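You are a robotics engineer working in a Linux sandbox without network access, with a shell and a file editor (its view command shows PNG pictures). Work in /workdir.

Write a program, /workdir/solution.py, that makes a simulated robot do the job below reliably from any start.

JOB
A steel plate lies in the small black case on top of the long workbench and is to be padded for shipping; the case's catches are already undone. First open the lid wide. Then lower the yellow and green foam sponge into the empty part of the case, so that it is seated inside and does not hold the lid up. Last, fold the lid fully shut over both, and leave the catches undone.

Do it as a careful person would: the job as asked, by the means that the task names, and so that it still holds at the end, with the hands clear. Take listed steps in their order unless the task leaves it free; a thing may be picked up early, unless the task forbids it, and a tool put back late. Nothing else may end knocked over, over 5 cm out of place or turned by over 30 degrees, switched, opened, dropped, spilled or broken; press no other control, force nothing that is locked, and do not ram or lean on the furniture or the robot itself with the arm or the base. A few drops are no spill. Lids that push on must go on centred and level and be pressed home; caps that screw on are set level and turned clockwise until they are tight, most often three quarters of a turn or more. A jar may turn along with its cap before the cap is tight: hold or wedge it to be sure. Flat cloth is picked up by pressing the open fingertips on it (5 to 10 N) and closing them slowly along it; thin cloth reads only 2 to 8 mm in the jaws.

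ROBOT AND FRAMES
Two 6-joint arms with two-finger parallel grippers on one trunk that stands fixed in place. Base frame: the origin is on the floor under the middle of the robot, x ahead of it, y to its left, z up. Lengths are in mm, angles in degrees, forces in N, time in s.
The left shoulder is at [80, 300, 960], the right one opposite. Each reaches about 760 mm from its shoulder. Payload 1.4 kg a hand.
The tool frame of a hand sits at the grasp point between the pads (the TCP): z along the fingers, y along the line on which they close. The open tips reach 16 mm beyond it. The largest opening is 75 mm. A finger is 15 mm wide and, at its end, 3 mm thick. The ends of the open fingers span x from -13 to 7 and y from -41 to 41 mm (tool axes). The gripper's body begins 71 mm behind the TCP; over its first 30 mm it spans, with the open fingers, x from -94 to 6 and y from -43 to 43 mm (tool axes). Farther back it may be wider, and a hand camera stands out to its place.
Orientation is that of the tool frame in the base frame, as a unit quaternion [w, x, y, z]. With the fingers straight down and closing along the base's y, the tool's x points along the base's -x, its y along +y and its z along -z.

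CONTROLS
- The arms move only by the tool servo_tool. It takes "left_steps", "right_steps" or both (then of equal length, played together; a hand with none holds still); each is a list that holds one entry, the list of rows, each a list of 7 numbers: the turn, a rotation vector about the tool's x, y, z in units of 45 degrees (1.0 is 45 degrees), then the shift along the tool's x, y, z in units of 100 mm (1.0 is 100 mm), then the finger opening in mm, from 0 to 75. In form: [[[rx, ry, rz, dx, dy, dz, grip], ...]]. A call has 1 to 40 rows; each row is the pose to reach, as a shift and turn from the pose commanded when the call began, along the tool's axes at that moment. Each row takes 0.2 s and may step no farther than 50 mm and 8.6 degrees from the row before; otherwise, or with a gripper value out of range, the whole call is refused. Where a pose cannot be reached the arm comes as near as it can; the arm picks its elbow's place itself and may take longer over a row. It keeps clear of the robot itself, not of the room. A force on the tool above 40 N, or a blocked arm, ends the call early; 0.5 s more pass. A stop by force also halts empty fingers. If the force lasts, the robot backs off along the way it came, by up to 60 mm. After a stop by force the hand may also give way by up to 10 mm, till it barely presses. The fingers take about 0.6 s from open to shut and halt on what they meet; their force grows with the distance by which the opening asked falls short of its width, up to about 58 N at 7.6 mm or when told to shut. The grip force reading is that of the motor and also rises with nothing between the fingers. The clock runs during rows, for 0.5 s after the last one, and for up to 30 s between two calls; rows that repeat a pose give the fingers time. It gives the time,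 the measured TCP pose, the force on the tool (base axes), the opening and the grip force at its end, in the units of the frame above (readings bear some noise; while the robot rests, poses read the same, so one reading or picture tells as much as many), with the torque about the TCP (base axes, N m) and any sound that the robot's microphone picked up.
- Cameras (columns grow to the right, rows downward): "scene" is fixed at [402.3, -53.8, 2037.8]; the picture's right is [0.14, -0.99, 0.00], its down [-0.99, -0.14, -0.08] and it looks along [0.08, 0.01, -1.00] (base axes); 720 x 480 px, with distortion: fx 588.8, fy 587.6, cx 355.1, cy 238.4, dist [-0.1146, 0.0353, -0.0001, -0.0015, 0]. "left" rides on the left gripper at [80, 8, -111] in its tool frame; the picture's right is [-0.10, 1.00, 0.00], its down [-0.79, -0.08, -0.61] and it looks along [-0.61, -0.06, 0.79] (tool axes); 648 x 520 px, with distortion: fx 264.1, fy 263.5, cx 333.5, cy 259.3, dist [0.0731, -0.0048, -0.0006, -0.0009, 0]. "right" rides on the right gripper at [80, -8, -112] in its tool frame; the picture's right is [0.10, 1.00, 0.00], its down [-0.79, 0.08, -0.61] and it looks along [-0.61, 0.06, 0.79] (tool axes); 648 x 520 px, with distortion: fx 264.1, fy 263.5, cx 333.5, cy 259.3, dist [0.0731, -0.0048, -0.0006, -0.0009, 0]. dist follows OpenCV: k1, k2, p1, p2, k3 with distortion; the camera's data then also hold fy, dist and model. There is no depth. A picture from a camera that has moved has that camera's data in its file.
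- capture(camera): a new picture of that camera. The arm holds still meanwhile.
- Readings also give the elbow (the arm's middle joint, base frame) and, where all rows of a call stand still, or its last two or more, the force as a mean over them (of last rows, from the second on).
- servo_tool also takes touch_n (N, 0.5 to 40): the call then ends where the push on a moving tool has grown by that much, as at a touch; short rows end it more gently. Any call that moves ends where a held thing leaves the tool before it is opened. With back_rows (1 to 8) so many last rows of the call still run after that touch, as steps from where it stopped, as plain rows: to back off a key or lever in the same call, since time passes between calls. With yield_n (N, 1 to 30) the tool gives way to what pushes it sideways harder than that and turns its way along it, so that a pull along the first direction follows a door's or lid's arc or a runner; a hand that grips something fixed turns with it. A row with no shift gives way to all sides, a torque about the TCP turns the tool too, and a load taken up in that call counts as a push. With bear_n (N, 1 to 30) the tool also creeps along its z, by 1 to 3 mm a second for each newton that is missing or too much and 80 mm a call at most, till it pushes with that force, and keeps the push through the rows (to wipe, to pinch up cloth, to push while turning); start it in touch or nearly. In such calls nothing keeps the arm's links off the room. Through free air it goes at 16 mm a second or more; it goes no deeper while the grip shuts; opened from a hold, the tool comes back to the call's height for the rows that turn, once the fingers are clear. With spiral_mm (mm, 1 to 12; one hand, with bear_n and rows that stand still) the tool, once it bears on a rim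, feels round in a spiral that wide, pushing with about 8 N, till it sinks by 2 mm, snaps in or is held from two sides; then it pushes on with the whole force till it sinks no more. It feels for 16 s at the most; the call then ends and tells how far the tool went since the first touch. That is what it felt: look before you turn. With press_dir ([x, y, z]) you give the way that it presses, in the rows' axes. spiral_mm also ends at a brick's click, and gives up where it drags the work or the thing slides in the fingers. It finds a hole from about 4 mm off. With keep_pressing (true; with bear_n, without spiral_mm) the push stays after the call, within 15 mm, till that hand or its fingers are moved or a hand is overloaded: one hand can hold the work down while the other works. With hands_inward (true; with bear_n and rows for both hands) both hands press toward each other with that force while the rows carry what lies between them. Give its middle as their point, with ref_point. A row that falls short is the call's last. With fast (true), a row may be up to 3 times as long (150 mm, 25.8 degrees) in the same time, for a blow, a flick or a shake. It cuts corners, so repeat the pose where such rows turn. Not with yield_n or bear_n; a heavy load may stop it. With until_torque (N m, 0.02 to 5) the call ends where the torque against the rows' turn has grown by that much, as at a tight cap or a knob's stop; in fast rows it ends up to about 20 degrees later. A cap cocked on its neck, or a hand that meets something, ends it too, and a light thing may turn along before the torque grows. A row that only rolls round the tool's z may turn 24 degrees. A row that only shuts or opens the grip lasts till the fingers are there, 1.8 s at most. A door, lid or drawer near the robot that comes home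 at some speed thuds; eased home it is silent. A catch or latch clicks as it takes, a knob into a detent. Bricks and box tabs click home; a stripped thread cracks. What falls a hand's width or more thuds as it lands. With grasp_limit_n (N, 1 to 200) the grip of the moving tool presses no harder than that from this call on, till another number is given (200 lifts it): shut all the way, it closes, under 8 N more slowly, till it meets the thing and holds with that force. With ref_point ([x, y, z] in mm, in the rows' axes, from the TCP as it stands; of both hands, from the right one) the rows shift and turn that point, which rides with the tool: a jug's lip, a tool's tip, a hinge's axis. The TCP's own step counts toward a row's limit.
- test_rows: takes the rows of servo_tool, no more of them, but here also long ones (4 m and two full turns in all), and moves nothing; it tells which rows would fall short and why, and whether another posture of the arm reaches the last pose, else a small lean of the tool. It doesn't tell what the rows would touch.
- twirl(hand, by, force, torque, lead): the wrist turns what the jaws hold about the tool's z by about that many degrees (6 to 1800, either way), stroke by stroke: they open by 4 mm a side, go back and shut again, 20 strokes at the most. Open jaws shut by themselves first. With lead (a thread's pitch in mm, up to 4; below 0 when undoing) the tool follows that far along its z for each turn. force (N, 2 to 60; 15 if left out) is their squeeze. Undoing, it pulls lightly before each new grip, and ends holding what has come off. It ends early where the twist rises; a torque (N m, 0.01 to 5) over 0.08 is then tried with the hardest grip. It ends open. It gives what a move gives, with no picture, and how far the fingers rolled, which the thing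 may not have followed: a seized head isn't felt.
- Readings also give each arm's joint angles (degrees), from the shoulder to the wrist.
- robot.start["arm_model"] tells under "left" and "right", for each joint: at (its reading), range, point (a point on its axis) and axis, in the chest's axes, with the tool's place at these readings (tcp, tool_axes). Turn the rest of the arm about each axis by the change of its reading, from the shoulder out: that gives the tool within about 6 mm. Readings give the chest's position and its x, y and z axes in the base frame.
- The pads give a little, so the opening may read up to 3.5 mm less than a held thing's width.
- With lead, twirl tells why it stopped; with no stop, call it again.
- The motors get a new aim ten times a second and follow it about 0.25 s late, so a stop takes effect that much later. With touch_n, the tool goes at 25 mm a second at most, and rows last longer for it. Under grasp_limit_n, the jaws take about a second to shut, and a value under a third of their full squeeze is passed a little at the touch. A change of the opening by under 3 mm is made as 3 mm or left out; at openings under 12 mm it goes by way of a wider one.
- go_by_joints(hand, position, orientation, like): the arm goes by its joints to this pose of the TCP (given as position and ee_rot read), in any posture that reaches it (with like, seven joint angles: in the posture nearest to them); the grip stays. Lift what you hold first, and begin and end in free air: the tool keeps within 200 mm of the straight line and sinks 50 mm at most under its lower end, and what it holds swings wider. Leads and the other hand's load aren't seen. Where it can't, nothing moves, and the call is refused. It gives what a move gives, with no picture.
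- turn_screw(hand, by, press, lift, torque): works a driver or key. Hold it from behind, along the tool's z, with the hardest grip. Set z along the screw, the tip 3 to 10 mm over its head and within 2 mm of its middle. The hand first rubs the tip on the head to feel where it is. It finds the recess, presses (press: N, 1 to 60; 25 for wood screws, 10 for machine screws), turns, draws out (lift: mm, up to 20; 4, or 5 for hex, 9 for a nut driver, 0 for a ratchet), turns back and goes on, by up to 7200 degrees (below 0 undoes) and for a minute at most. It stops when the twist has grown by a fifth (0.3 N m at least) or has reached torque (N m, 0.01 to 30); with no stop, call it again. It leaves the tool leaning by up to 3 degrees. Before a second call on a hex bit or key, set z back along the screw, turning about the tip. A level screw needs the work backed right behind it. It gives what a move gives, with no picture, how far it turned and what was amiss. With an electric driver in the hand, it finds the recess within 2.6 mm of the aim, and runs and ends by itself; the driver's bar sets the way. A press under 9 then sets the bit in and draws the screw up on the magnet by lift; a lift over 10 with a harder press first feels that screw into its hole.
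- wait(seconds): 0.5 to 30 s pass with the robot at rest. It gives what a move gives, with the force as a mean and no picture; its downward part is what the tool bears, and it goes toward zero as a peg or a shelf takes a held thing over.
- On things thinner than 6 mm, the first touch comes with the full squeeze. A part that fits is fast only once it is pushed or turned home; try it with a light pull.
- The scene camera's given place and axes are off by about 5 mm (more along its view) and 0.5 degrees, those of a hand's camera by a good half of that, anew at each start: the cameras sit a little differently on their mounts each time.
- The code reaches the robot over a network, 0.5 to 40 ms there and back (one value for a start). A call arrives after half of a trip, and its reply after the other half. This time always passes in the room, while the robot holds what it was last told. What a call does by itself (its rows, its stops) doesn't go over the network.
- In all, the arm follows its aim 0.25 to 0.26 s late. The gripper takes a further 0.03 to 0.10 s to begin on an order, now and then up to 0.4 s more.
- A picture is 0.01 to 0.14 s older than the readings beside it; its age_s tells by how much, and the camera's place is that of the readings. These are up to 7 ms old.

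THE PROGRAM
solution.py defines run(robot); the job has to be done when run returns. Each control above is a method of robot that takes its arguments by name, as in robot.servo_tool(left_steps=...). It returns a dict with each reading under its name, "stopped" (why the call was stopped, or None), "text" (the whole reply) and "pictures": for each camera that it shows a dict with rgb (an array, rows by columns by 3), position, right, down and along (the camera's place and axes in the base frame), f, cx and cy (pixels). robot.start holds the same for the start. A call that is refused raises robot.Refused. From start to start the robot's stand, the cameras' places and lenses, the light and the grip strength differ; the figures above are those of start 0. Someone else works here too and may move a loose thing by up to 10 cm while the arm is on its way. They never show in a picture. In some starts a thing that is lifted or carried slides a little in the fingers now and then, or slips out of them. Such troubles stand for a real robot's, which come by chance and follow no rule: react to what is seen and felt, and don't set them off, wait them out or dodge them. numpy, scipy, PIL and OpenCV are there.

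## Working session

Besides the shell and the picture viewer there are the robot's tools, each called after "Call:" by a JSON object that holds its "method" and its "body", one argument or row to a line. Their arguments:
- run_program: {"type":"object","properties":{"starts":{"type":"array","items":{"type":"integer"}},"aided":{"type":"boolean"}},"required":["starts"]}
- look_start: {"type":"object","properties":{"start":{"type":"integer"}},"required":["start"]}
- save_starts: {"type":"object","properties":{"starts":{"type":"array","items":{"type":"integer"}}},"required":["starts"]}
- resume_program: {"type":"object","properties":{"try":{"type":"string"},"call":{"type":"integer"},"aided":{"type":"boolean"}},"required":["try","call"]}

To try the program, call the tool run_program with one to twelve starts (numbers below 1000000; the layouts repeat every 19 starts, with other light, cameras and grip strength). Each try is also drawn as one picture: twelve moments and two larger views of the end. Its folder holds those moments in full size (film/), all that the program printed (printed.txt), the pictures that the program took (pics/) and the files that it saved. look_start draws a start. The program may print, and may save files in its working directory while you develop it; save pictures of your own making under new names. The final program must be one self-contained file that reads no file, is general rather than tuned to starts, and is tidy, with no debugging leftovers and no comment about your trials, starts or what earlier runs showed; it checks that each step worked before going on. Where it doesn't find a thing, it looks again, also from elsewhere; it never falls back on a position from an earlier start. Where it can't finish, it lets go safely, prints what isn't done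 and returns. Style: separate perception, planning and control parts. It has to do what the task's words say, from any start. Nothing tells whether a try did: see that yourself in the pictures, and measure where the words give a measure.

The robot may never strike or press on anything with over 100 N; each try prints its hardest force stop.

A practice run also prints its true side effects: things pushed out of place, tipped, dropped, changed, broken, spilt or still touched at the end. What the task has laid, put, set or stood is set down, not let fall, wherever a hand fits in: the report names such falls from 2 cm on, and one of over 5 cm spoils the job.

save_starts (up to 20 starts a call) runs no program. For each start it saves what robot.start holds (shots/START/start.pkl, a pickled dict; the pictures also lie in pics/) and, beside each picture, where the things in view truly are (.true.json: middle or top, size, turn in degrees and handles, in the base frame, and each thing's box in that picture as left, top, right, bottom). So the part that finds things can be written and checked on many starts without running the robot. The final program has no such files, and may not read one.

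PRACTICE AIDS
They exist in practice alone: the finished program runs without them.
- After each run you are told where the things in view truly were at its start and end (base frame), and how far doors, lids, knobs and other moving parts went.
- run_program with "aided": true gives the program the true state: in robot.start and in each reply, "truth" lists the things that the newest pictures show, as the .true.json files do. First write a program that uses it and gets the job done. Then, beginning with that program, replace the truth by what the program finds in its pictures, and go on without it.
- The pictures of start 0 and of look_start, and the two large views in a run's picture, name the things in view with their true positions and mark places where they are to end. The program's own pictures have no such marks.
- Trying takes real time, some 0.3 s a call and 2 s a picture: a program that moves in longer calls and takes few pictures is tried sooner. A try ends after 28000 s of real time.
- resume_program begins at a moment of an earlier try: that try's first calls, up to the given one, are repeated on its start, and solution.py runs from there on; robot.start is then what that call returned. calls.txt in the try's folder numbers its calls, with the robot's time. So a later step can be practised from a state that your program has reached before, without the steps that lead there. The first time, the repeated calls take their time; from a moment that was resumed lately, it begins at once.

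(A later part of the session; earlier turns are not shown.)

View /tmp/z.png

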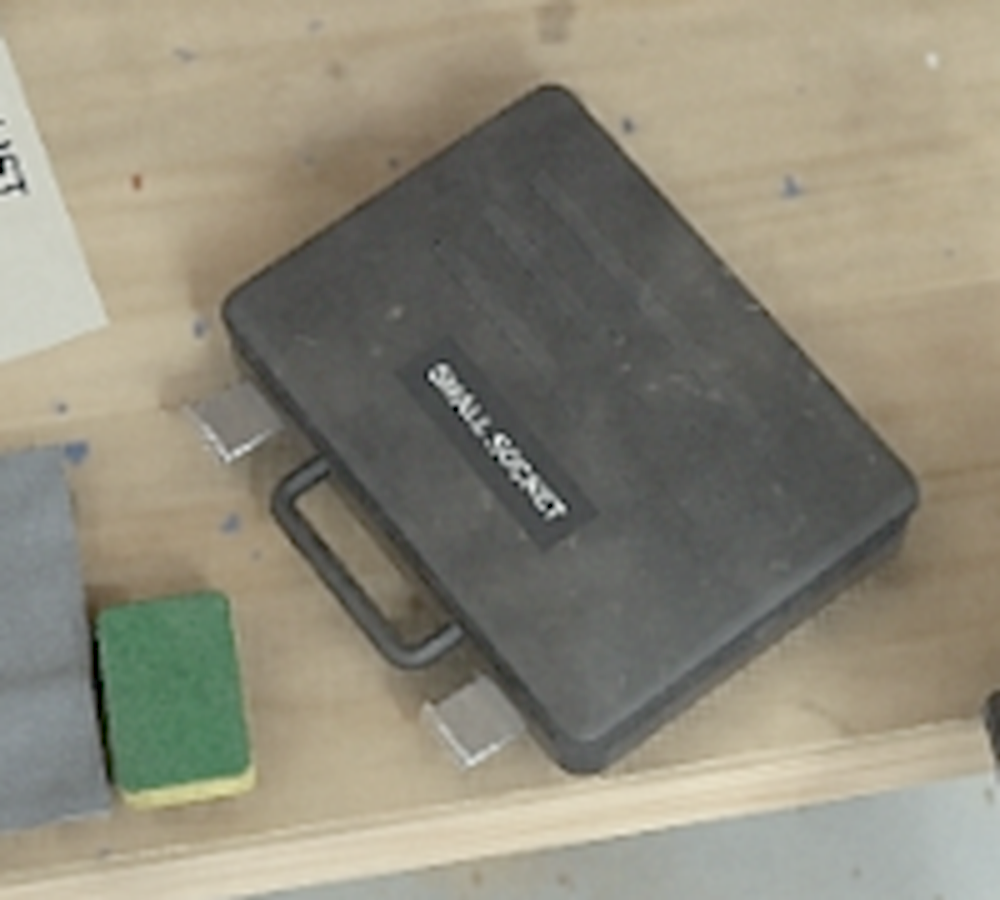

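```bash
mkdir -p /workdir/dev && cd /workdir/dev && cat > lib0.py <<'EOF'
import pickle, time
import numpy as np, cv2
from scipy.spatial.transform import Rotation as Rot
np.set_printoptions(precision=1, suppress=True, linewidth=160)
UP = np.array([0., 0., 1.])
def unit(v):
    v = np.asarray(v, float); return v / np.linalg.norm(v)
def rv(axis, deg): return Rot.from_rotvec(unit(axis) * np.radians(deg)).as_matrix()
def quat2R(q): return Rot.from_quat([q[1], q[2], q[3], q[0]]).as_matrix()
def R2quat(R):
    q = Rot.from_matrix(R).as_quat(); return [float(q[3]), float(q[0]), float(q[1]), float(q[2])]
def rotvec(R): return np.degrees(Rot.from_matrix(R).as_rotvec())
def aim(az, tilt, roll=0.):
    """fingers lean from straight down by tilt toward azimuth az, then roll about z"""
    return rv(UP, az) @ rv([0, 1, 0], -tilt) @ np.diag([-1., 1., -1.]) @ rv(UP, roll)

class Chain:
    def __init__(self, m, chest=(0, 0, 960)):
        self.idx = [i for i in range(7) if np.linalg.norm(m['axis'][i]) > .5]
        self.at = np.array(m['at'])[self.idx]
        self.lim = np.array(m['range'])[self.idx]
        self.pt = np.array(m['point'])[self.idx] + chest
        self.ax = np.array([unit(m['axis'][i]) for i in self.idx])
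        self.tcp = np.array(m['tcp']) + chest
        self.R0 = Rot.from_matrix(np.array(m['tool_axes']).T).as_matrix()
    def fk(self, q, full=False):
        R = np.eye(3); t = np.zeros(3); P = []; A = []
        for a, p, d in zip(self.ax, self.pt, np.radians(q - self.at)):
            P.append(R @ p + t); A.append(R @ a)
            r = cv2.Rodrigues(a * d)[0]
            t = t + R @ (p - r @ p); R = R @ r
        if full: return R @ self.tcp + t, R @ self.R0, np.array(P), np.array(A)
        return R @ self.tcp + t, R @ self.R0
    def ik(self, p, R, q=None):
        q = self.at.copy() if q is None else np.array(q, float)
        for _ in range(100):
            x, r, P, A = self.fk(q, True)
            e = np.r_[p - x, 200 * np.radians(rotvec(R @ r.T))]
            if np.linalg.norm(e) < .05: break
            J = np.vstack([np.cross(A, x - P).T, 200 * A.T])
            d = np.degrees(J.T @ np.linalg.solve(J @ J.T + 25 * np.eye(6), e))
            q = np.clip(q + d * min(1, 15 / max(abs(d).max(), 1e-9)), self.lim[:, 0], self.lim[:, 1])
        return q, np.linalg.norm(e)

class Bot:
    def __init__(self, robot):
        self.r = robot; self.s = robot.start; self.n = 0
        self.grip = {h: self.s[h + '_grip_width'] for h in ('left', 'right')}
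        self.log = []
    def pose(self, h): return np.array(self.s[h + '_position'], float), quat2R(self.s[h + '_ee_rot'])
    def keep(self, s):
        self.s = {**self.s, **s}; self.last = s
        return s
    def rows(self, h, path, grip=None, step=25., turn=6., hold=0, base=None):
        p0, R0 = base or self.pose(h)
        g = self.grip[h] if grip is None else grip
        out = []; p, R = p0, R0
        for p1, R1 in path:
            w = rotvec(R.T @ R1)
            n = max(1, int(np.ceil(max(np.linalg.norm(p1 - p) / step, np.linalg.norm(w) / turn))))
            for k in range(1, n + 1):
                out.append((p + (p1 - p) * k / n, R @ Rot.from_rotvec(np.radians(w) * k / n).as_matrix()))
            p, R = np.array(p1, float), R1
        out += [out[-1]] * hold
        return out, g
    def move(self, h, path, grip=None, step=25., turn=6., hold=0, base=None, **kw):
        poses, g = self.rows(h, path, grip, step, turn, hold, base)
        p0, R0 = base or self.pose(h)
        self.grip[h] = g
        for i in range(0, len(poses), 40):
            rows = [[*map(float, rotvec(R0.T @ R) / 45), *map(float, R0.T @ (p - p0) / 100), float(g)] for p, R in poses[i:i + 40]]
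            s = self.keep(self.r.servo_tool(**{h + '_steps': [rows]}, **kw))
            if s['stopped']: print('STOP', s['stopped']); break
            p0, R0 = poses[i:i + 40][-1]
        self.show(h, path[-1])
        return s
    def to(self, h, p, R=None, **kw):
        return self.move(h, [(np.array(p, float), self.pose(h)[1] if R is None else R)], **kw)
    def show(self, h, tgt=None):
        p, R = self.pose(h); s = self.s
        e = '' if tgt is None else f'err {p - tgt[0]} {rotvec(R @ tgt[1].T)}'
        print(f"t{s['t']:.1f} {h} {p} {e} F{s[h + '_wrist_force']} g{s[h + '_grip_width']}/{s[h + '_finger_force']} q{s[h + '_joint angles']}", self.truth())
    def truth(self):
        t = self.last.get('truth') if hasattr(self, 'last') else None
        if not t: return ''
        if isinstance(t, dict): t = t.get('things', t)
        o = ''
        for x in t:
            if x['name'] == 'small socket case lid': o += f" lid={x['now']}"
            if x['name'] == 'small socket case': o += f" case={x['centre']},{x['yaw']}"
        return o
    def snap(self, cam, tag=''):
        s = self.keep(self.r.capture(camera=cam)); self.n += 1
        pickle.dump(dict(self.s), open(f'snap{self.n:02d}_{cam}{tag}.pkl', 'wb'))
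        return s['pictures'][cam]

def true_case(start):
    t = start['truth']
    if isinstance(t, dict): t = t['things']
    T = {x['name']: x for x in t}
    lid = T['small socket case lid']
    U = unit(lid['axis']); V = np.cross(UP, U); O = np.array(lid['pivot'])
    return O, U, V, T
EOF
cat > t1.py <<'EOF'
from lib0 import *
s=pickle.load(open('../shots/0/start.pkl','rb'))
ch={h:Chain(s['arm_model'][h]) for h in ('left','right')}
U=unit([.883,.469,0]);V=np.cross(UP,U)
for O in ([632,-167,958],[632,-217,958],[582,-117,958]):
    O=np.array(O,float);print(O)
    for tilt in (30,45,60):
        print(' L front',tilt,*ch['left'].ik(O+220*V+11*UP,aim(-62,tilt)))
    for roll in (90,-90):
      for tilt in (90,70):
        for a in (0,30,60,90,105):
            Ra=rv(U,a)
            print(' R side',roll,tilt,a,*ch['right'].ik(O+Ra@(190*V-140*U+11*UP),Ra@aim(28,tilt,roll)))
EOF
python3 t1.py
```

```text
[ 632. -167.  958.]
 L front 30 [ 27.5  56.   25.8  72.7  73.5 -30.8] 0.008198982553194546
 L front 45 [ 24.6  35.4  68.3  37.8  64.6 -28.4] 0.03245854296138711
 L front 60 [ 21.8  26.9  90.8   9.4  56.  -22.9] 0.026256708434662056
 R side 90 90 0 [ 26.9  19.6 156.  -85.6  88.9  90. ] 0.0010319889038546152
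 R side 90 90 30 [ 21.4  -0.9 151.3 -60.4  83.4 118. ] 7.160289531580204
 R side 90 90 60 [  8.4  -6.3 142.8 -46.6  70.4 118. ] 114.38933625098714
 R side 90 90 90 [ -6.4   2.5 134.5 -47.   55.7 118. ] 221.59442184829587
 R side 90 90 105 [-12.4  10.6 130.7 -51.2  49.6 118. ] 275.17778572923805
 R side 90 70 0 [ 26.9  -0.4 147.4 -37.   89.   89.6] 0.0006528396246102197
 R side 90 70 30 [ 15.8  -8.9 137.9 -20.4  68.6 114.6] 0.0003257521196346821
 R side 90 70 60 [  0.8  -4.8 129.5 -20.9  46.1 118. ] 85.48955036653976
 R side 90 70 90 [-12.3  11.9 123.7 -45.4  29.7 118. ] 221.35512568682236
 R side 90 70 105 [-16.9  26.4 117.7 -65.5  26.1 118. ] 308.9231644993103
 R side -90 90 0 [ 45.6  21.  153.  -84.  107.6 -90. ] 0.00026799001171556034
 R side -90 90 30 [ 38.   -8.9 145.4 -46.5 100.  -60. ] 0.0017767152903143167
 R side -90 90 60 [ 18.5 -17.  131.4 -24.4  80.5 -30. ] 0.033743316083349545
 R side -90 90 90 [ -3.8  -8.1 118.6 -20.5  58.2   0. ] 0.00428318662820162
 R side -90 90 105 [-12.4   0.1 113.5 -23.6  49.6  15. ] 0.019785708429523416
 R side -90 70 0 [ 45.    2.1 144.5 -35.8 105.9 -84. ] 0.0003857407016097834
 R side -90 70 30 [ 31.7 -14.  131.6 -10.3  83.7 -60.4] 0.0003660300441892933
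 R side -90 70 60 [  9.1 -12.7 118.1  -3.3  54.2 -35.7] 0.007890099000230183
 R side -90 70 90 [-10.9   0.9 110.1 -21.1  31.1   0. ] 0.0005811149685867519
 R side -90 70 105 [-17.6  11.4 107.9 -41.2  25.5  24.9] 0.01646520221760434
[ 632. -217.  958.]
 L front 30 [ 32.3  68.1   3.5  80.9  75.7 -26.2] 15.594876768518954
 L front 45 [ 29.9  41.4  58.8  39.6  67.9 -23.9] 0.010063959537541965
 L front 60 [ 27.6  31.3  84.6   9.1  60.7 -18.9] 0.0003442538563255506
 R side 90 90 0 [ 16.3  17.6 160.3 -87.9  78.3  90. ] 0.006852841646215615
 R side 90 90 30 [ 10.7  -4.1 154.3 -60.2  72.7 118. ] 7.168287337441358
 R side 90 90 60 [ -2.   -6.9 143.4 -46.5  60.  118. ] 114.39204529644661
 R side 90 90 90 [-15.1   4.4 132.4 -46.9  46.9 118. ] 221.57047307571997
 R side 90 90 105 [-20.2  13.3 127.2 -50.5  41.8 118. ] 275.1347994636603
 R side 90 70 0 [ 16.8  -4.7 151.3 -36.2  79.5  86.1] 0.00013194873561275905
 R side 90 70 30 [  5.5 -11.2 139.2 -17.8  58.8 110.8] 0.00015192218728836806
 R side 90 70 60 [ -8.4  -4.4 128.  -17.3  37.2 118. ] 72.62754305412311
 R side 90 70 90 [-19.7  14.5 120.2 -44.6  22.3 118. ] 221.08577436353798
 R side 90 70 105 [-23.7  31.1 111.6 -67.7  19.5 118. ] 322.8630129819535
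 R side -90 90 0 [ 37.3  17.4 160.7 -88.   99.3 -90. ] 0.6322282627119677
 R side -90 90 30 [ 28.5 -16.  150.6 -44.6  90.5 -60. ] 6.474065799510246e-05
 R side -90 90 60 [  7.7 -19.8 133.2 -23.5  69.8 -30. ] 0.030508443390457538
 R side -90 90 90 [-12.9  -6.5 117.2 -20.7  49.1   0. ] 0.0035115572943057293
 R side -90 90 105 [-20.3   3.1 110.4 -23.5  41.8  15. ] 0.0005258236288457426
 R side -90 70 0 [ 36.9  -5.1 151.7 -36.4  98.3 -86.9] 5.765270422643698e-05
 R side -90 70 30 [ 21.9 -19.5 135.2  -7.8  74.3 -63.4] 0.00011491047556403388
 R side -90 70 60 [ -1.  -13.3 118.1  -0.6  44.4 -38.7] 0.009646272096826327
 R side -90 70 90 [-18.7   3.7 107.3 -21.   23.3   0.1] 0.006469704967551732
 R side -90 70 105 [-24.4  15.7 103.7 -45.3  19.   29.2] 0.01621311215704525
[ 582. -117.  958.]
 L front 30 [ 24.7  30.8  69.5  55.1  72.4 -33.4] 0.013625912836754297
 L front 45 [ 21.2  20.1  90.8  32.   62.5 -31.4] 0.03893323433008991
 L front 60 [ 17.6  13.7 108.5   6.7  52.7 -26.1] 0.0036489519140710264
 R side 90 90 0 [ 42.6  18.2 158.9 -87.2 104.6  90. ] 0.002056577152982938
 R side 90 90 30 [ 36.9  -5.4 155.4 -60.1  98.9 118. ] 7.148715131483077
 R side 90 90 60 [ 22.  -15.1 149.7 -44.6  84.  118. ] 114.37825327427782
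 R side 90 90 90 [  3.2  -9.2 145.4 -46.2  65.3 118. ] 221.6035009627385
 R side 90 90 105 [ -4.7  -1.1 143.6 -52.5  57.3 118. ] 275.19854445800223
 R side 90 70 0 [ 42.   -3.4 150.1 -36.1 103.2  94.9] 0.0037660858023238534
 R side 90 70 30 [ 30.1 -15.5 143.2 -20.4  82.1 118. ] 3.9771402915391647
 R side 90 70 60 [ 11.8 -15.1 138.5 -21.6  56.9 118. ] 96.58779397352718
 R side 90 70 90 [ -5.1   0.2 136.9 -47.   36.9 118. ] 221.46634590644442
 R side 90 70 105 [-11.2  15.  133.8 -68.4  31.8 118. ] 301.2376315165482
 R side -90 90 0 [ 60.   22.1 150.6 -82.8 122.  -90. ] 0.01259033657270601
 R side -90 90 30 [ 53.3  -8.7 145.2 -46.5 115.3 -60. ] 7.543274811700199e-05
 R side -90 90 60 [ 33.7 -22.7 135.  -22.3  95.7 -30. ] 0.0001801034350897041
 R side -90 90 90 [  6.6 -19.3 127.  -17.7  68.6   0. ] 0.009230758437321933
 R side -90 90 105 [ -4.7 -12.6 124.7 -22.1  57.3  15. ] 0.011663581515263375
 R side -90 70 0 [ 59.    3.6 142.1 -32.7 118.9 -78.4] 0.023309163616045365
 R side -90 70 30 [ 46.8 -15.7 132.8  -9.7  98.1 -55.9] 0.023677837772236657
 R side -90 70 60 [ 22.2 -20.7 124.2  -2.8  67.1 -32.7] 0.04367515143876069
 R side -90 70 90 [ -3.1 -11.4 121.3 -19.9  38.9   0. ] 0.01772319154135476
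 R side -90 70 105 [-11.9  -1.9 121.8 -39.8  31.1  22.6] 0.006711438839043811
```

```bash
cd /workdir/dev && cat > mk.sh <<'EOF'
#!/bin/bash
cd /workdir/dev; cat "$@" > ../solution.py; python3 -m py_compile ../solution.py
EOF
chmod +x mk.sh; cat > e1.py <<'EOF'

def run(robot):
    b = Bot(robot)
    O, U, V, T = true_case(robot.start)
    print(robot.start.keys())
    az = np.degrees(np.arctan2(U[1], U[0]))
    for h in ('left', 'right'):
        p, R = b.pose(h)
        b.to(h, [p[0] - 20, p[1], 1100], R, step=40)
    print(b.last.keys(), b.last['pictures'].keys()); print(b.last['text'])
    F = O + 220 * V + 11 * UP
    b.to('left', F + 80 * V + 120 * UP, aim(az - 90, 45))
    b.snap('left'); b.snap('scene')
    b.to('left', F + 50 * V + 45 * UP, aim(az - 90, 45))
    b.snap('left')
    b.to('left', F + 50 * V + 45 * UP, aim(az - 90, 45), grip=0, hold=4)
    b.snap('left')
    S = O + 170 * V - 150 * U + 11 * UP
    b.to('right', S - 60 * U + 110 * UP, aim(az, 70, -90))
    b.snap('right')
    b.to('right', S - 50 * U + 20 * UP, aim(az, 75, -90), grip=40)
    b.snap('right'); b.snap('scene')
EOF
./mk.sh lib0.py e1.py
```

```text
(no output)
```

Call:
{"method": "run_program", "body": {
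  "starts": [0],
  "aided": true
}}

```text
start 0: the program ran to its end; ended at 15 s after 14 calls; force stops 0; side effects: none; picture: runs/002_start0/film.png
truly, at the start (base frame, mm): small socket case lid middle [580.0, -70.0, 969.0], turned to -0.0 degrees (shut 0.0, open 105.0); sponge middle [470.0, 140.0, 936.0]; oily rag middle [518.0, 280.0, 924.0], its own corners [[613.0, 382.0, 923.0], [417.0, 376.0, 925.0], [422.0, 179.0, 924.0], [619.0, 182.0, 923.0]], 100% lying open; small socket case right catch middle [428.0, 4.0, 953.0], turned to 80.0 degrees (shut 0.0, open 80.0); bench mat middle [492.0, -601.0, 920.0], its own corners [[624.0, -347.0, 923.0], [376.0, -347.0, 903.0], [377.0, -847.0, 892.0], [617.0, -848.0, 923.0]], 96% lying open; small socket case middle [571.0, -53.0, 939.0], turned -152.0 degrees; small socket case left catch middle [603.0, 97.0, 953.0], turned to 80.0 degrees (shut 0.0, open 80.0); steel plate middle [641.0, -38.0, 931.0], turned -62.0 degrees; nailer case left catch middle [546.0, -181.0, 540.0], turned to -0.0 degrees (shut 0.0, open 80.0); nailer case right catch middle [546.0, -459.0, 540.0], turned to -0.0 degrees (shut 0.0, open 80.0)
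truly, at the end (base frame, mm): small socket case lid middle [580.0, -70.0, 969.0], turned to -0.0 degrees (shut 0.0, open 105.0); sponge middle [470.0, 140.0, 936.0]; small socket case left catch middle [603.0, 97.0, 953.0], turned to 80.0 degrees (shut 0.0, open 80.0); small socket case right catch middle [428.0, 4.0, 953.0], turned to 80.0 degrees (shut 0.0, open 80.0); small socket case middle [571.0, -53.0, 939.0], turned -152.0 degrees; steel plate middle [641.0, -38.0, 931.0], turned -62.0 degrees; oily rag middle [518.0, 280.0, 924.0], its own corners [[613.0, 382.0, 923.0], [417.0, 376.0, 925.0], [422.0, 179.0, 924.0], [619.0, 182.0, 923.0]], 100% lying open; paper cut list middle [760.0, 310.0, 920.0], its own corners [[837.0, 469.0, 920.0], [625.0, 424.0, 920.0], [683.0, 151.0, 920.0], [895.0, 196.0, 920.0]], 100% lying open; degreaser spray can middle [938.0, 45.0, 1020.0], turned -19.0 degrees; marking spray can middle [939.0, 129.0, 1020.0], turned -155.0 degrees; degreaser spray can middle [939.0, -39.0, 1020.0], turned -114.0 degrees
truly, parts that move: small socket case lid turns from 0 (shut) to 105 (open) degrees: -0 at the start, -0 to -0 on the way, -0 at the end; small socket case right catch turns from 0 (shut) to 80 (open) degrees: 80 at the start, 80 to 80 on the way, 80 at the end; small socket case left catch turns from 0 (shut) to 80 (open) degrees: 80 at the start, 80 to 80 on the way, 80 at the end; nailer case left catch turns from 0 (shut) to 80 (open) degrees: -0 at the start, -0 to -0 on the way, -0 at the end; nailer case right catch turns from 0 (shut) to 80 (open) degrees: -0 at the start, -0 to -0 on the way, -0 at the end
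  0.7  0. ] F[-0.8, 0.5, -2.2] g75.0/0.1 q[0.0, 2.6, 0.0, 90.2, 87.5, 89.6, -0.2]  lid=-0.0 case=[571.0, -53.0, 939.0],-152.0
dict_keys(['stopped', 'text', 't', 'left_position', 'left_ee_rot', 'left_wrist_force', 'left_ft_torque', 'left_grip_width', 'left_finger_force', 'left_joint angles', 'left_elbow', 'right_position', 'right_ee_rot', 'right_wrist_force', 'right_ft_torque', 'right_grip_width', 'right_finger_force', 'right_joint angles', 'right_elbow', 'right hand out of reach, approached as far as the arm can', "right joints allow a turn about the tool's z of", 'chest position', 'chest axes', 'truth', 'pictures']) dict_keys([])
t: 3.0
left_position: [292.5, 299.6, 1033.0]
left_ee_rot: [-0.002, -0.001, 1.0, -0.003]
left_wrist_force: [-0.7, 0.5, -1.8]
left_ft_torque: [0.03, 0.02, -0.04]
left_grip_width: 75.0
left_finger_force: 0.1
left_joint angles: [-0.1, 2.2, 0.0, 90.4, 87.7, 89.7, 0.0]
left_elbow: [89.9, 300.0, 1224.2]
right_position: [294.4, -299.1, 1031.4]
right_ee_rot: [-0.003, -0.002, 1.0, 0.004]
right_wrist_force: [-0.8, 0.5, -2.2]
right_ft_torque: [0.0, -0.04, -0.01]
right_grip_width: 75.0
right_finger_force: 0.1
right_joint angles: [0.0, 2.6, 0.0, 90.2, 87.5, 89.6, -0.2]
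right_elbow: [91.9, -300.0, 1224.3]
right hand out of reach, approached as far as the arm can: row 5 (row 5: joint 4 at its end (1 is at the shoulder); short by 29.0 mm and 0.0 degrees)
right joints allow a turn about the tool's z of: [100.0, -100.0]
chest position: [-0.1, -0.0, 960.0]
chest axes: [[1.0, 0.0, 0.0], [0.0, 1.0, 0.0], [0.0, 0.0, 1.0]]
t6.2 left [ 490.3  101.9 1090.9] err [-0.4  4.3  1.9] [ 0.3 -0.8  0.4] F[-5.6, 0.7, -3.7] g75.0/0.2 q[17.6, 24.7, 0.0, 55.9, 63.1, 61.1, -34.5]  lid=-0.0 case=[571.0, -53.0, 939.0],-152.0
t7.5 left [ 503.1   68.4 1022.8] err [-1.7 -2.8  8.8] [-0.7 -0.8 -0.5] F[-0.3, 0.7, 1.2] g75.0/0.1 q[20.9, 25.5, 0.0, 71.3, 45.4, 61.7, -31.9]  lid=-0.0 case=[571.0, -53.0, 939.0],-152.0
t9.1 left [ 502.7   70.6 1010. ] err [-2.1 -0.6 -4. ] [ 0.2  0.6 -0.3] F[-3.5, 2.0, -1.3] g0.0/44.3 q[20.8, 26.3, 0.0, 72.3, 45.1, 62.1, -31.9]  lid=-0.0 case=[571.0, -53.0, 939.0],-152.0
t14.0 right [ 364.8 -114.8 1082.5] err [-1.9  1.2  3.5] [-0.  -0.3 -0.3] F[-0.5, 1.8, 3.0] g75.0/0.1 q[46.1, -29.5, 0.0, 139.0, 1.3, 107.3, -83.7]  lid=-0.0 case=[571.0, -53.0, 939.0],-152.0
t15.3 right [ 376.6 -112.8  994.3] err [ 1.1 -1.5  5.3] [ 0.2 -0.4  0.1] F[-0.3, -0.2, 2.4] g40.0/0.1 q[44.3, -16.0, 0.0, 158.8, -37.8, 105.5, -85.9]  lid=-0.0 case=[571.0, -53.0, 939.0],-152.0
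```

```bash
cd /workdir; ls -R runs/002_start0; cat runs/002_start0/calls.txt | cut -c1-200; head -c 1200 runs/002_start0/printed.txt
```

```text
runs/002_start0:
calls.txt
film
film.png
pics
printed.txt
snap01_left.pkl
snap02_scene.pkl
snap03_left.pkl
snap04_left.pkl
snap05_right.pkl
snap06_right.pkl
snap07_scene.pkl
solution.py

runs/002_start0/film:
00_0s.png
01_0s.png
02_6s.png
03_6s.png
04_6s.png
05_6s.png
06_14s.png
07_14s.png
08_15s.png
09_15s.png
10_15s.png
11_15s.png

runs/002_start0/pics:
000_left.json
000_left.png
000_right.json
000_right.png
000_scene.json
000_scene.png
005_left.json
005_left.png
006_scene.json
006_scene.png
008_left.json
008_left.png
010_left.json
010_left.png
013_right.json
013_right.png
015_right.json
015_right.png
016_scene.json
016_scene.png
1 1.5 s servo_tool
2 3.0 s servo_tool
3 6.2 s servo_tool
4 6.2 s capture
5 6.2 s capture
6 7.5 s servo_tool
7 7.5 s capture
8 9.1 s servo_tool
9 9.1 s capture
10 14.0 s servo_tool
11 14.0 s capture
12 15.3 s servo_tool
13 15.4 s capture
14 15.4 s capture
dict_keys(['stopped', 'text', 't', 'left_position', 'left_ee_rot', 'left_wrist_force', 'left_ft_torque', 'left_grip_width', 'left_finger_force', 'left_joint angles', 'left_elbow', 'right_position', 'right_ee_rot', 'right_wrist_force', 'right_ft_torque', 'right_grip_width', 'right_finger_force', 'right_joint angles', 'right_elbow', 'chest position', 'chest axes', 'truth', 'pictures', 'arm_model'])
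t1.5 left [ 292.8  299.4 1031.8] err [  5.9  -1.  -68.2] [-0.   0.6 -0. ] F[-1.7, 0.9, -3.2] g75.0/0.0 q[-0.1, 2.2, 0.0, 90.6, 87.5, 89.7, 0.0]  lid=-0.0 case=[571.0, -53.0, 939.0],-152.0
t3.0 right [ 294.4 -299.1 1031.4] err [  7.4   0.  -68.6] [-0.   0.7  0. ] F[-0.8, 0.5, -2.2] g75.0/0.1 q[0.0, 2.6, 0.0, 90.2, 87.5, 89.6, -0.2]  lid=-0.0 case=[571.0, -53.0, 939.0],-152.0
dict_keys(['stopped', 'text', 't', 'left_position', 'left_ee_rot', 'left_wrist_force', 'left_ft_torque', 'left_grip_width', 'left_finger_force', 'left_joint angles', 'left_elbow', 'right_position', 'right_ee_rot', 'right_wrist_force', 'right_ft_torque', 'right_grip_width', 'right_finger_force', 'right_joint angles', 'right_elbow', 'right hand out of reach, approached as far as the arm can', "right joints allow a turn ab
```

View /workdir/runs/002_start0/film.png

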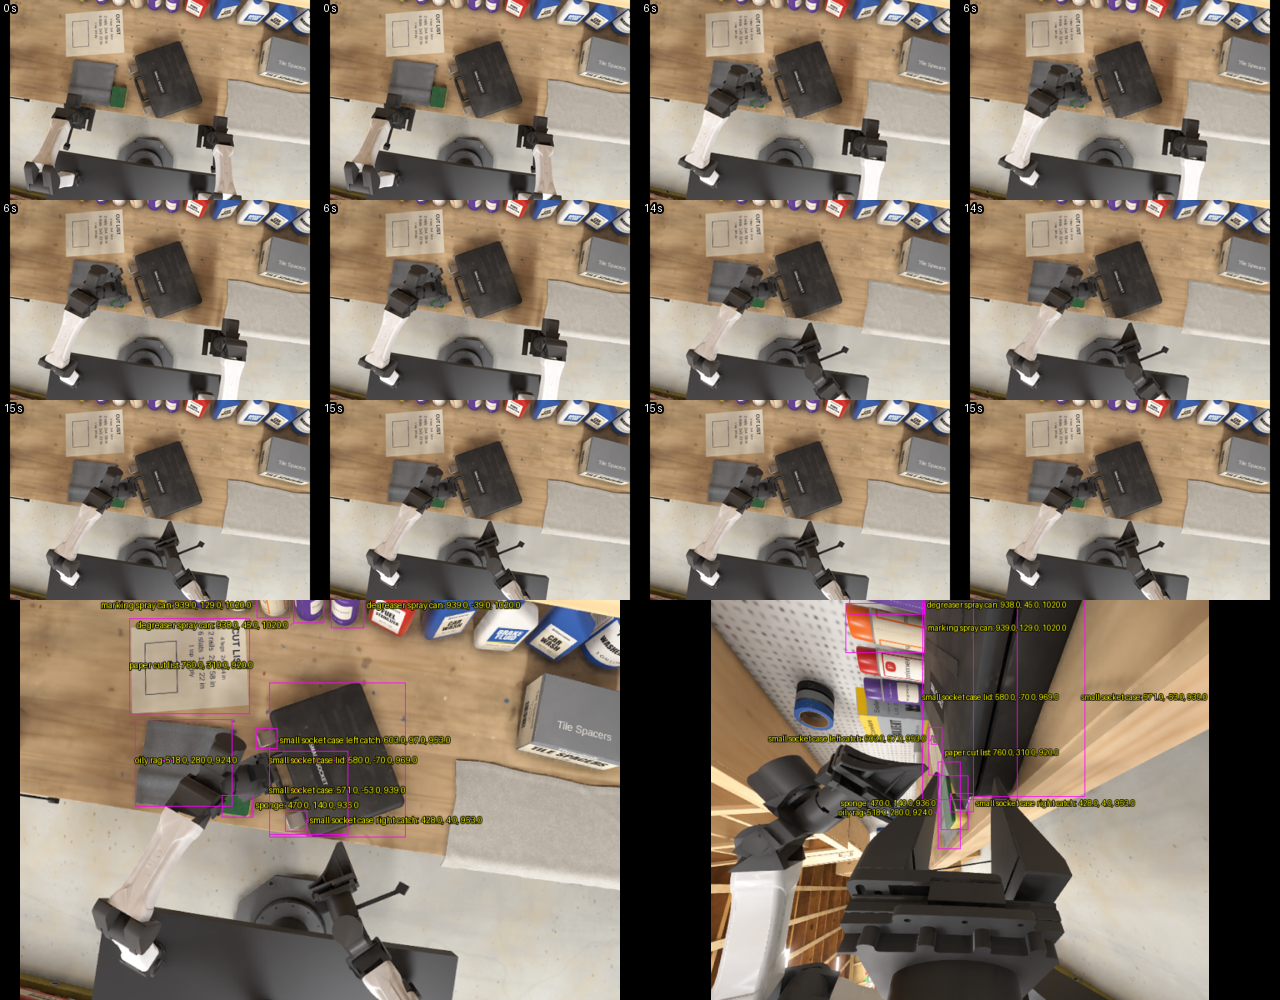

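```bash
cd /workdir; cat > dev/mont.py <<'EOF'
import sys,cv2,numpy as np
# usage: mont.py out gamma cols scale files...
out,g,cols,sc=sys.argv[1],float(sys.argv[2]),int(sys.argv[3]),float(sys.argv[4])
ims=[]
for f in sys.argv[5:]:
    a=cv2.imread(f); a=(255*(a/255.)**g).astype(np.uint8)
    a=cv2.resize(a,None,fx=sc,fy=sc,interpolation=cv2.INTER_AREA if sc<1 else cv2.INTER_CUBIC)
    cv2.putText(a,'/'.join(f.split('/')[-3:]),(4,14),0,.45,(0,255,255),1); ims.append(a)
H=max(a.shape[0] for a in ims);W=max(a.shape[1] for a in ims)
M=np.zeros((H*((len(ims)+cols-1)//cols),W*cols,3),np.uint8)
for i,a in enumerate(ims): M[i//cols*H:i//cols*H+a.shape[0],i%cols*W:i%cols*W+a.shape[1]]=a
cv2.imwrite(out,M)
EOF
P=runs/002_start0/pics; python3 dev/mont.py /tmp/a.png 0.65 2 1.1 $P/005_left.png $P/010_left.png $P/013_right.png $P/015_right.png
```

```text
(no output)
```

View /tmp/a.png

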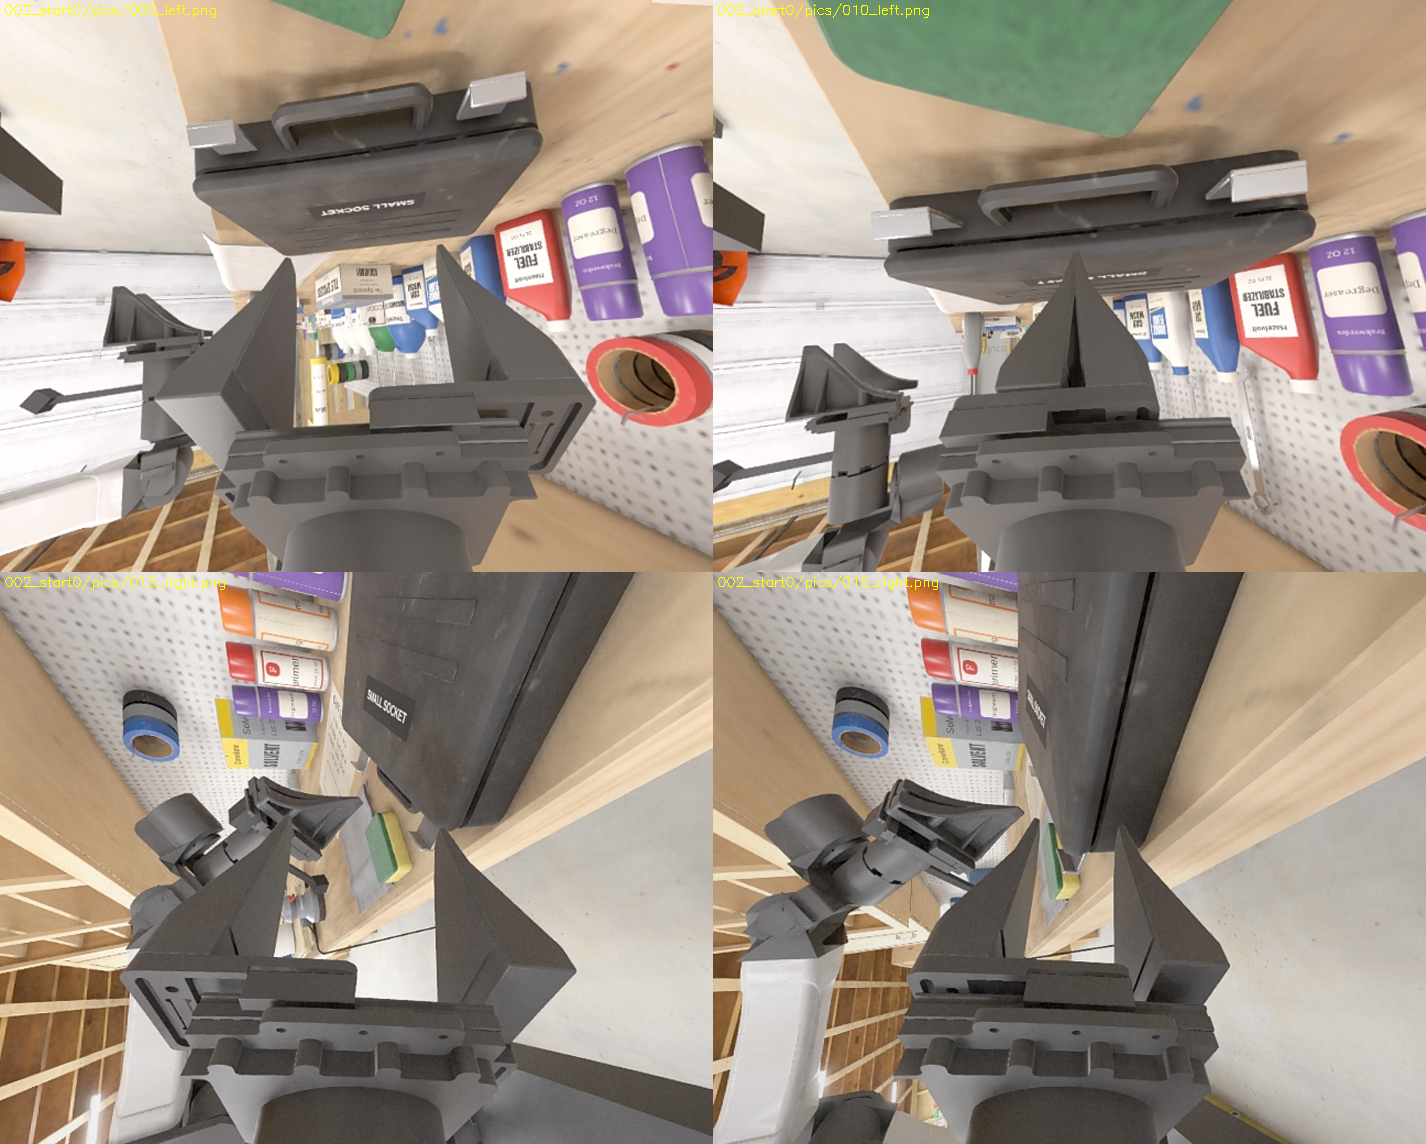

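```bash
cd /workdir/dev; cat > ov.py <<'EOF'
from lib0 import *
import sys
def proj(c,P):
    Rc=np.array([c['right'],c['down'],c['along']]); X=(np.asarray(P)-c['position'])@Rc.T
    K=np.array([[c['f'],0,c['cx']],[0,c['fy'],c['cy']],[0,0,1]])
    uv=cv2.projectPoints(X.reshape(-1,1,3),np.zeros(3),np.zeros(3),K,np.array(c['dist'],float))[0].reshape(-1,2)
    uv[(X[:,2]<20)|(np.hypot(X[:,0],X[:,1])>1.9*X[:,2])]=np.nan
    return uv
def draw(im,c,P,col,sc):
    for u,v in proj(c,P):
        if np.isfinite(u): cv2.circle(im,(int((u+.5)*sc),int((v+.5)*sc)),1,col,-1)
if __name__=='__main__':
  ims=[]
  for f in sys.argv[1:]:
    s=pickle.load(open(f,'rb')); cam=f.split('_')[-1].split('.')[0]; c=s['pictures'][cam]
    O=np.array([632,-167,958.]);U=unit([.883,.469,0]);V=np.cross(UP,U)
    sc=1.1
    im=cv2.resize((255*(c['rgb'][...,::-1]/255.)**.6).astype(np.uint8),None,fx=sc,fy=sc)
    t=np.linspace(0,1,40)[:,None]
    for z,col in((-38,(255,0,0)),(0,(0,255,0)),(22,(0,0,255))):
        C=[O+u*U+v*V+z*UP for u,v in((-150,0),(150,0),(150,220),(-150,220))]
        for k in range(4): draw(im,c,C[k]+t*(C[(k+1)%4]-C[k]),col,sc)
    if cam!='scene':
        p=np.array(s[cam+'_position']);R=quat2R(s[cam+'_ee_rot']);g=s[cam+'_grip_width']/2
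        draw(im,c,[p+R@[x,y*g,z] for x in(-13,7) for y in(-1,1) for z in (0,16)],(0,255,255),sc)
    ims.append(im[:572,:712] if im.shape[0]>=572 else cv2.copyMakeBorder(im[:,:712],0,572-im.shape[0],0,0,0))
  cv2.imwrite('/tmp/a.png',np.vstack([np.hstack(ims[:2]),np.hstack(ims[2:4])]))
EOF
R=../runs/002_start0; python3 ov.py $R/snap01_left.pkl $R/snap04_left.pkl $R/snap05_right.pkl $R/snap06_right.pkl
```

```text
(no output)
```

View /tmp/a.png

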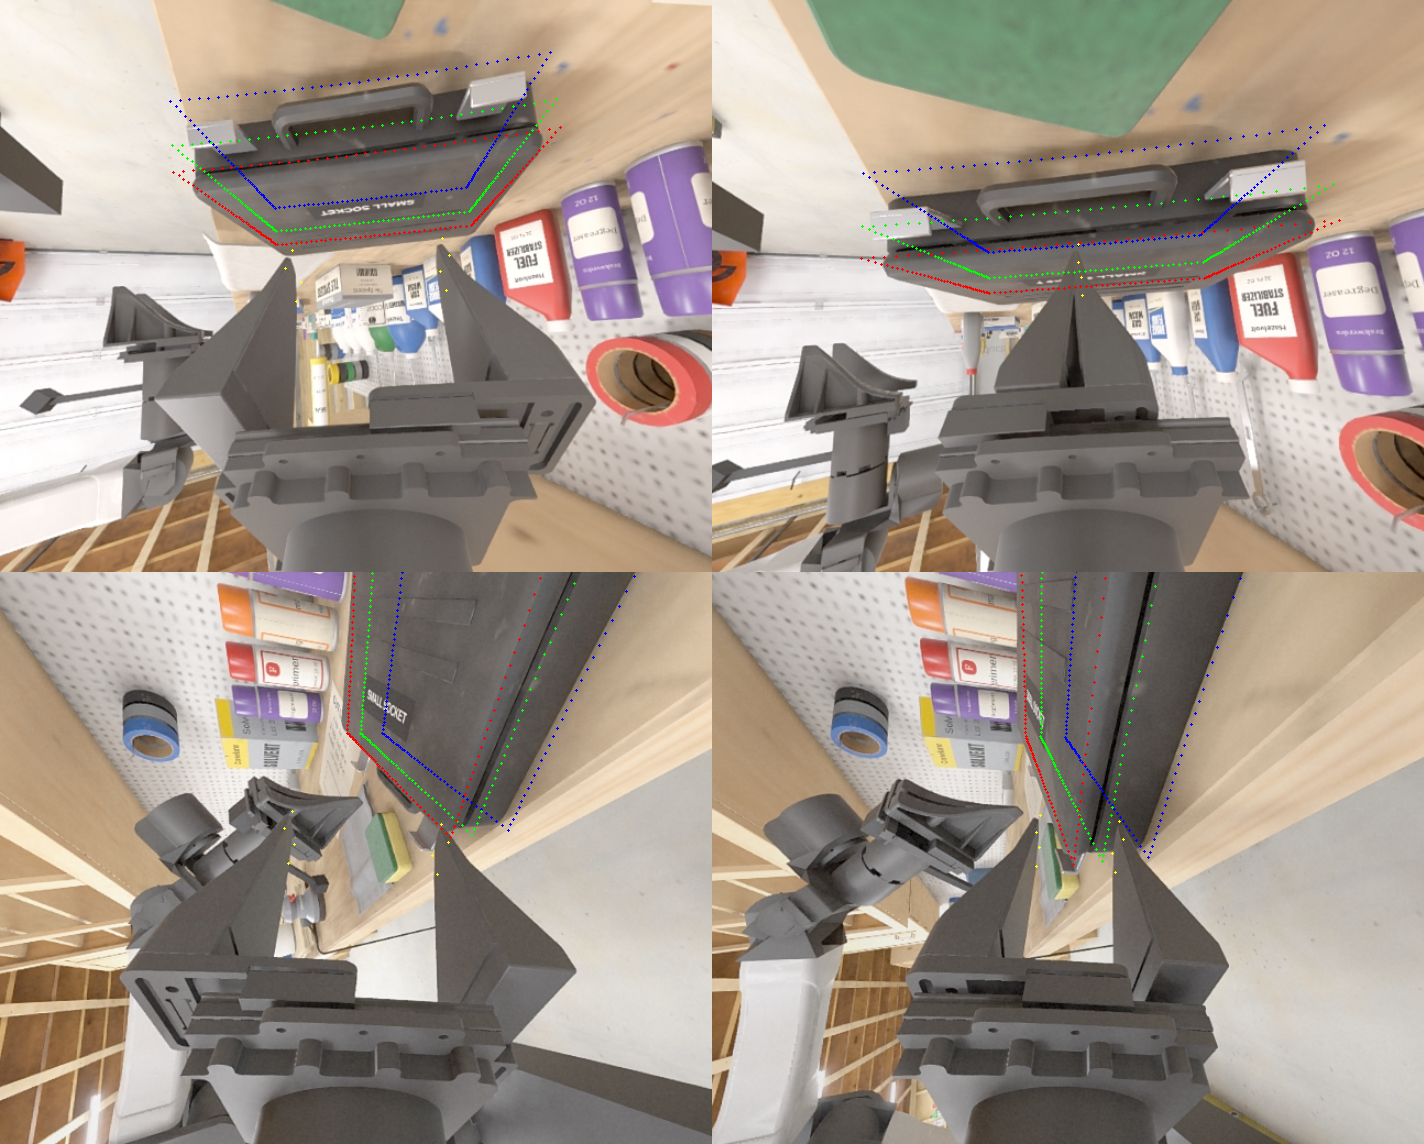

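```bash
cd /workdir/dev && cat > e2.py <<'EOF'

def run(robot):
    b = Bot(robot)
    O, U, V, T = true_case(robot.start)
    az = np.degrees(np.arctan2(U[1], U[0]))
    F = O + 220 * V + 11 * UP + 14 * UP
    R = aim(az - 90, 50)
    tip = R @ [0, 0, 16]
    b.to('left', F + 25 * V - tip + 10 * UP, R)
    b.to('left', F + 20 * V - tip, R, hold=2)
    b.to('left', F + 20 * V - tip, R, hold=2)
    b.snap('left'); b.snap('right')
    def rel(d, **kw):
        p, r = b.pose('left')
        b.to('left', p + d, r, **kw)
    for k in range(10):
        rel(-3 * V, hold=2)
    b.snap('left'); b.snap('right')
    for k in range(8):
        rel(5 * UP - .5 * V, hold=2)
    b.snap('left'); b.snap('right')
    rel(20 * V, hold=2)
    b.snap('left'); b.snap('right')
    print(b.last['text'])
EOF
./mk.sh lib0.py e2.py
```

```text
(no output)
```

Call:
{"method": "resume_program", "body": {
  "try": "002_start0",
  "call": 14,
  "aided": true
}}

```text
start 0: the program ran to its end; ended at 40 s after 30 calls; force stops 0; side effects: none; picture: runs/003_start0/film.png
truly, at the start (base frame, mm): small socket case lid middle [580.0, -70.0, 969.0], turned to -0.0 degrees (shut 0.0, open 105.0); sponge middle [470.0, 140.0, 936.0]; oily rag middle [518.0, 280.0, 924.0], its own corners [[613.0, 382.0, 923.0], [417.0, 376.0, 925.0], [422.0, 179.0, 924.0], [619.0, 182.0, 923.0]], 100% lying open; small socket case right catch middle [428.0, 4.0, 953.0], turned to 80.0 degrees (shut 0.0, open 80.0); bench mat middle [492.0, -601.0, 920.0], its own corners [[624.0, -347.0, 923.0], [376.0, -347.0, 903.0], [377.0, -847.0, 892.0], [617.0, -848.0, 923.0]], 96% lying open; small socket case middle [571.0, -53.0, 939.0], turned -152.0 degrees; small socket case left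 catch middle [603.0, 97.0, 953.0], turned to 80.0 degrees (shut 0.0, open 80.0); steel plate middle [641.0, -38.0, 931.0], turned -62.0 degrees; nailer case left catch middle [546.0, -181.0, 540.0], turned to -0.0 degrees (shut 0.0, open 80.0); nailer case right catch middle [546.0, -459.0, 540.0], turned to -0.0 degrees (shut 0.0, open 80.0)
truly, at the end (base frame, mm): small socket case lid middle [580.0, -70.0, 969.0], turned to -0.0 degrees (shut 0.0, open 105.0); sponge middle [470.0, 140.0, 936.0]; small socket case right catch middle [428.0, 4.0, 953.0], turned to 80.0 degrees (shut 0.0, open 80.0); small socket case left catch middle [603.0, 97.0, 953.0], turned to 80.0 degrees (shut 0.0, open 80.0); small socket case middle [571.0, -53.0, 939.0], turned -152.0 degrees; steel plate middle [641.0, -38.0, 931.0], turned -62.0 degrees; oily rag middle [518.0, 280.0, 924.0], its own corners [[613.0, 382.0, 923.0], [417.0, 376.0, 925.0], [422.0, 179.0, 924.0], [619.0, 182.0, 923.0]], 100% lying open; paper cut list middle [760.0, 310.0, 920.0], its own corners [[837.0, 469.0, 920.0], [625.0, 424.0, 920.0], [683.0, 151.0, 920.0], [895.0, 196.0, 920.0]], 100% lying open; degreaser spray can middle [938.0, 45.0, 1020.0], turned -19.0 degrees; degreaser spray can middle [939.0, -39.0, 1020.0], turned -114.0 degrees; marking spray can middle [939.0, 129.0, 1020.0], turned -155.0 degrees
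truly, parts that move: small socket case lid turns from 0 (shut) to 105 (open) degrees: -0 at the start, -0 to -0 on the way, -0 at the end; small socket case right catch turns from 0 (shut) to 80 (open) degrees: 80 at the start, 80 to 80 on the way, 80 at the end; small socket case left catch turns from 0 (shut) to 80 (open) degrees: 80 at the start, 80 to 80 on the way, 80 at the end; nailer case left catch turns from 0 (shut) to 80 (open) degrees: -0 at the start, -0 to -0 on the way, -0 at the end; nailer case right catch turns from 0 (shut) to 80 (open) degrees: -0 at the start, -0 to -0 on the way, -0 at the end
0.0, 76.5, 31.7, 60.1, -27.8]  lid=-0.0 case=[571.0, -53.0, 939.0],-152.0
t26.2 left [ 523.    36.8 1001.5] err [0.5 0.7 0.4] [-0.1 -0.1  0.1] F[-5.0, 2.1, -1.5] g0.0/45.1 q[22.6, 28.2, 0.0, 75.6, 31.9, 60.2, -27.7]  lid=-0.0 case=[571.0, -53.0, 939.0],-152.0
t27.3 left [ 524.1   34.5 1002.1] err [-0.3  0.3  0.6] [ 0.1 -0.1 -0. ] F[-4.8, 2.4, -1.8] g0.0/44.2 q[22.9, 28.6, 0.0, 74.9, 32.1, 60.4, -27.6]  lid=-0.0 case=[571.0, -53.0, 939.0],-152.0
t28.4 left [ 524.    32.8 1001.4] err [-1.5  0.9 -0.7] [0.2 0.3 0.3] F[-5.7, 3.4, -0.7] g0.0/44.9 q[23.1, 28.9, 0.0, 74.5, 32.2, 60.8, -27.2]  lid=-0.0 case=[571.0, -53.0, 939.0],-152.0
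t29.5 left [ 524.1   32.6 1001.5] err [-1.3  2.4  0.1] [0.2 0.4 0.1] F[-5.9, 3.9, -0.9] g0.0/44.6 q[23.2, 29.3, 0.0, 73.8, 33.0, 61.0, -27.0]  lid=-0.0 case=[571.0, -53.0, 939.0],-152.0
t30.7 left [ 526.6   29.4 1007.2] err [ 2.3 -2.8  0.7] [-0.2 -0.5 -0.1] F[-4.9, 2.4, -2.7] g0.0/44.8 q[23.4, 29.7, 0.0, 72.1, 33.7, 61.0, -27.0]  lid=-0.0 case=[571.0, -53.0, 939.0],-152.0
t31.8 left [ 526.5   29.  1010.9] err [-0.3  0.  -1.3] [-0.1 -0.  -0.2] F[-3.9, 1.4, -1.5] g0.0/44.4 q[23.4, 29.8, 0.0, 71.2, 34.5, 61.0, -27.0]  lid=-0.0 case=[571.0, -53.0, 939.0],-152.0
t32.9 left [ 527.2   28.7 1017.4] err [0.5 0.1 1.5] [-0.  -0.2  0.1] F[-3.5, 1.9, -0.7] g0.0/44.4 q[23.4, 29.9, 0.0, 69.5, 35.9, 61.0, -27.0]  lid=-0.0 case=[571.0, -53.0, 939.0],-152.0
t34.0 left [ 527.3   27.1 1022.6] err [-0.1 -1.2  0.2] [-0.   0.1 -0.1] F[-5.6, 2.7, -2.2] g0.0/44.1 q[23.6, 30.3, 0.0, 67.8, 37.2, 61.0, -26.9]  lid=-0.0 case=[571.0, -53.0, 939.0],-152.0
t35.1 left [ 527.5   26.3 1026.9] err [-0.  -0.4 -0.7] [0. 0. 0.] F[-5.7, 2.3, -2.3] g0.0/44.2 q[23.6, 30.5, 0.0, 66.4, 38.3, 61.0, -26.9]  lid=-0.0 case=[571.0, -53.0, 939.0],-152.0
t36.2 left [ 527.3   26.1 1032.2] err [-0.4  0.2  0.3] [0. 0. 0.] F[-5.0, 2.7, -2.9] g0.0/44.6 q[23.7, 30.7, 0.0, 64.9, 39.6, 61.0, -26.8]  lid=-0.0 case=[571.0, -53.0, 939.0],-152.0
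t37.4 left [ 528.3   25.5 1037.6] err [ 0.8 -0.2  0.4] [0. 0. 0.] F[-6.5, 2.4, -3.5] g0.0/44.5 q[23.7, 31.2, 0.0, 63.0, 41.0, 61.0, -26.8]  lid=-0.0 case=[571.0, -53.0, 939.0],-152.0
t38.5 left [ 528.6   24.5 1042. ] err [ 0.1 -0.6 -0.6] [0. 0. 0.] F[-5.6, 2.7, -2.9] g0.0/44.2 q[23.8, 31.6, 0.0, 61.4, 42.1, 61.0, -26.8]  lid=-0.0 case=[571.0, -53.0, 939.0],-152.0
t39.6 left [ 518.9   39.2 1029.7] err [ -0.3  -2.9 -12.3] [1.  2.  0.4] F[5.8, -2.6, 1.8] g0.0/44.1 q[22.7, 29.3, 0.0, 66.4, 42.1, 60.7, -27.5]  lid=-0.0 case=[571.0, -53.0, 939.0],-152.0
taken
```

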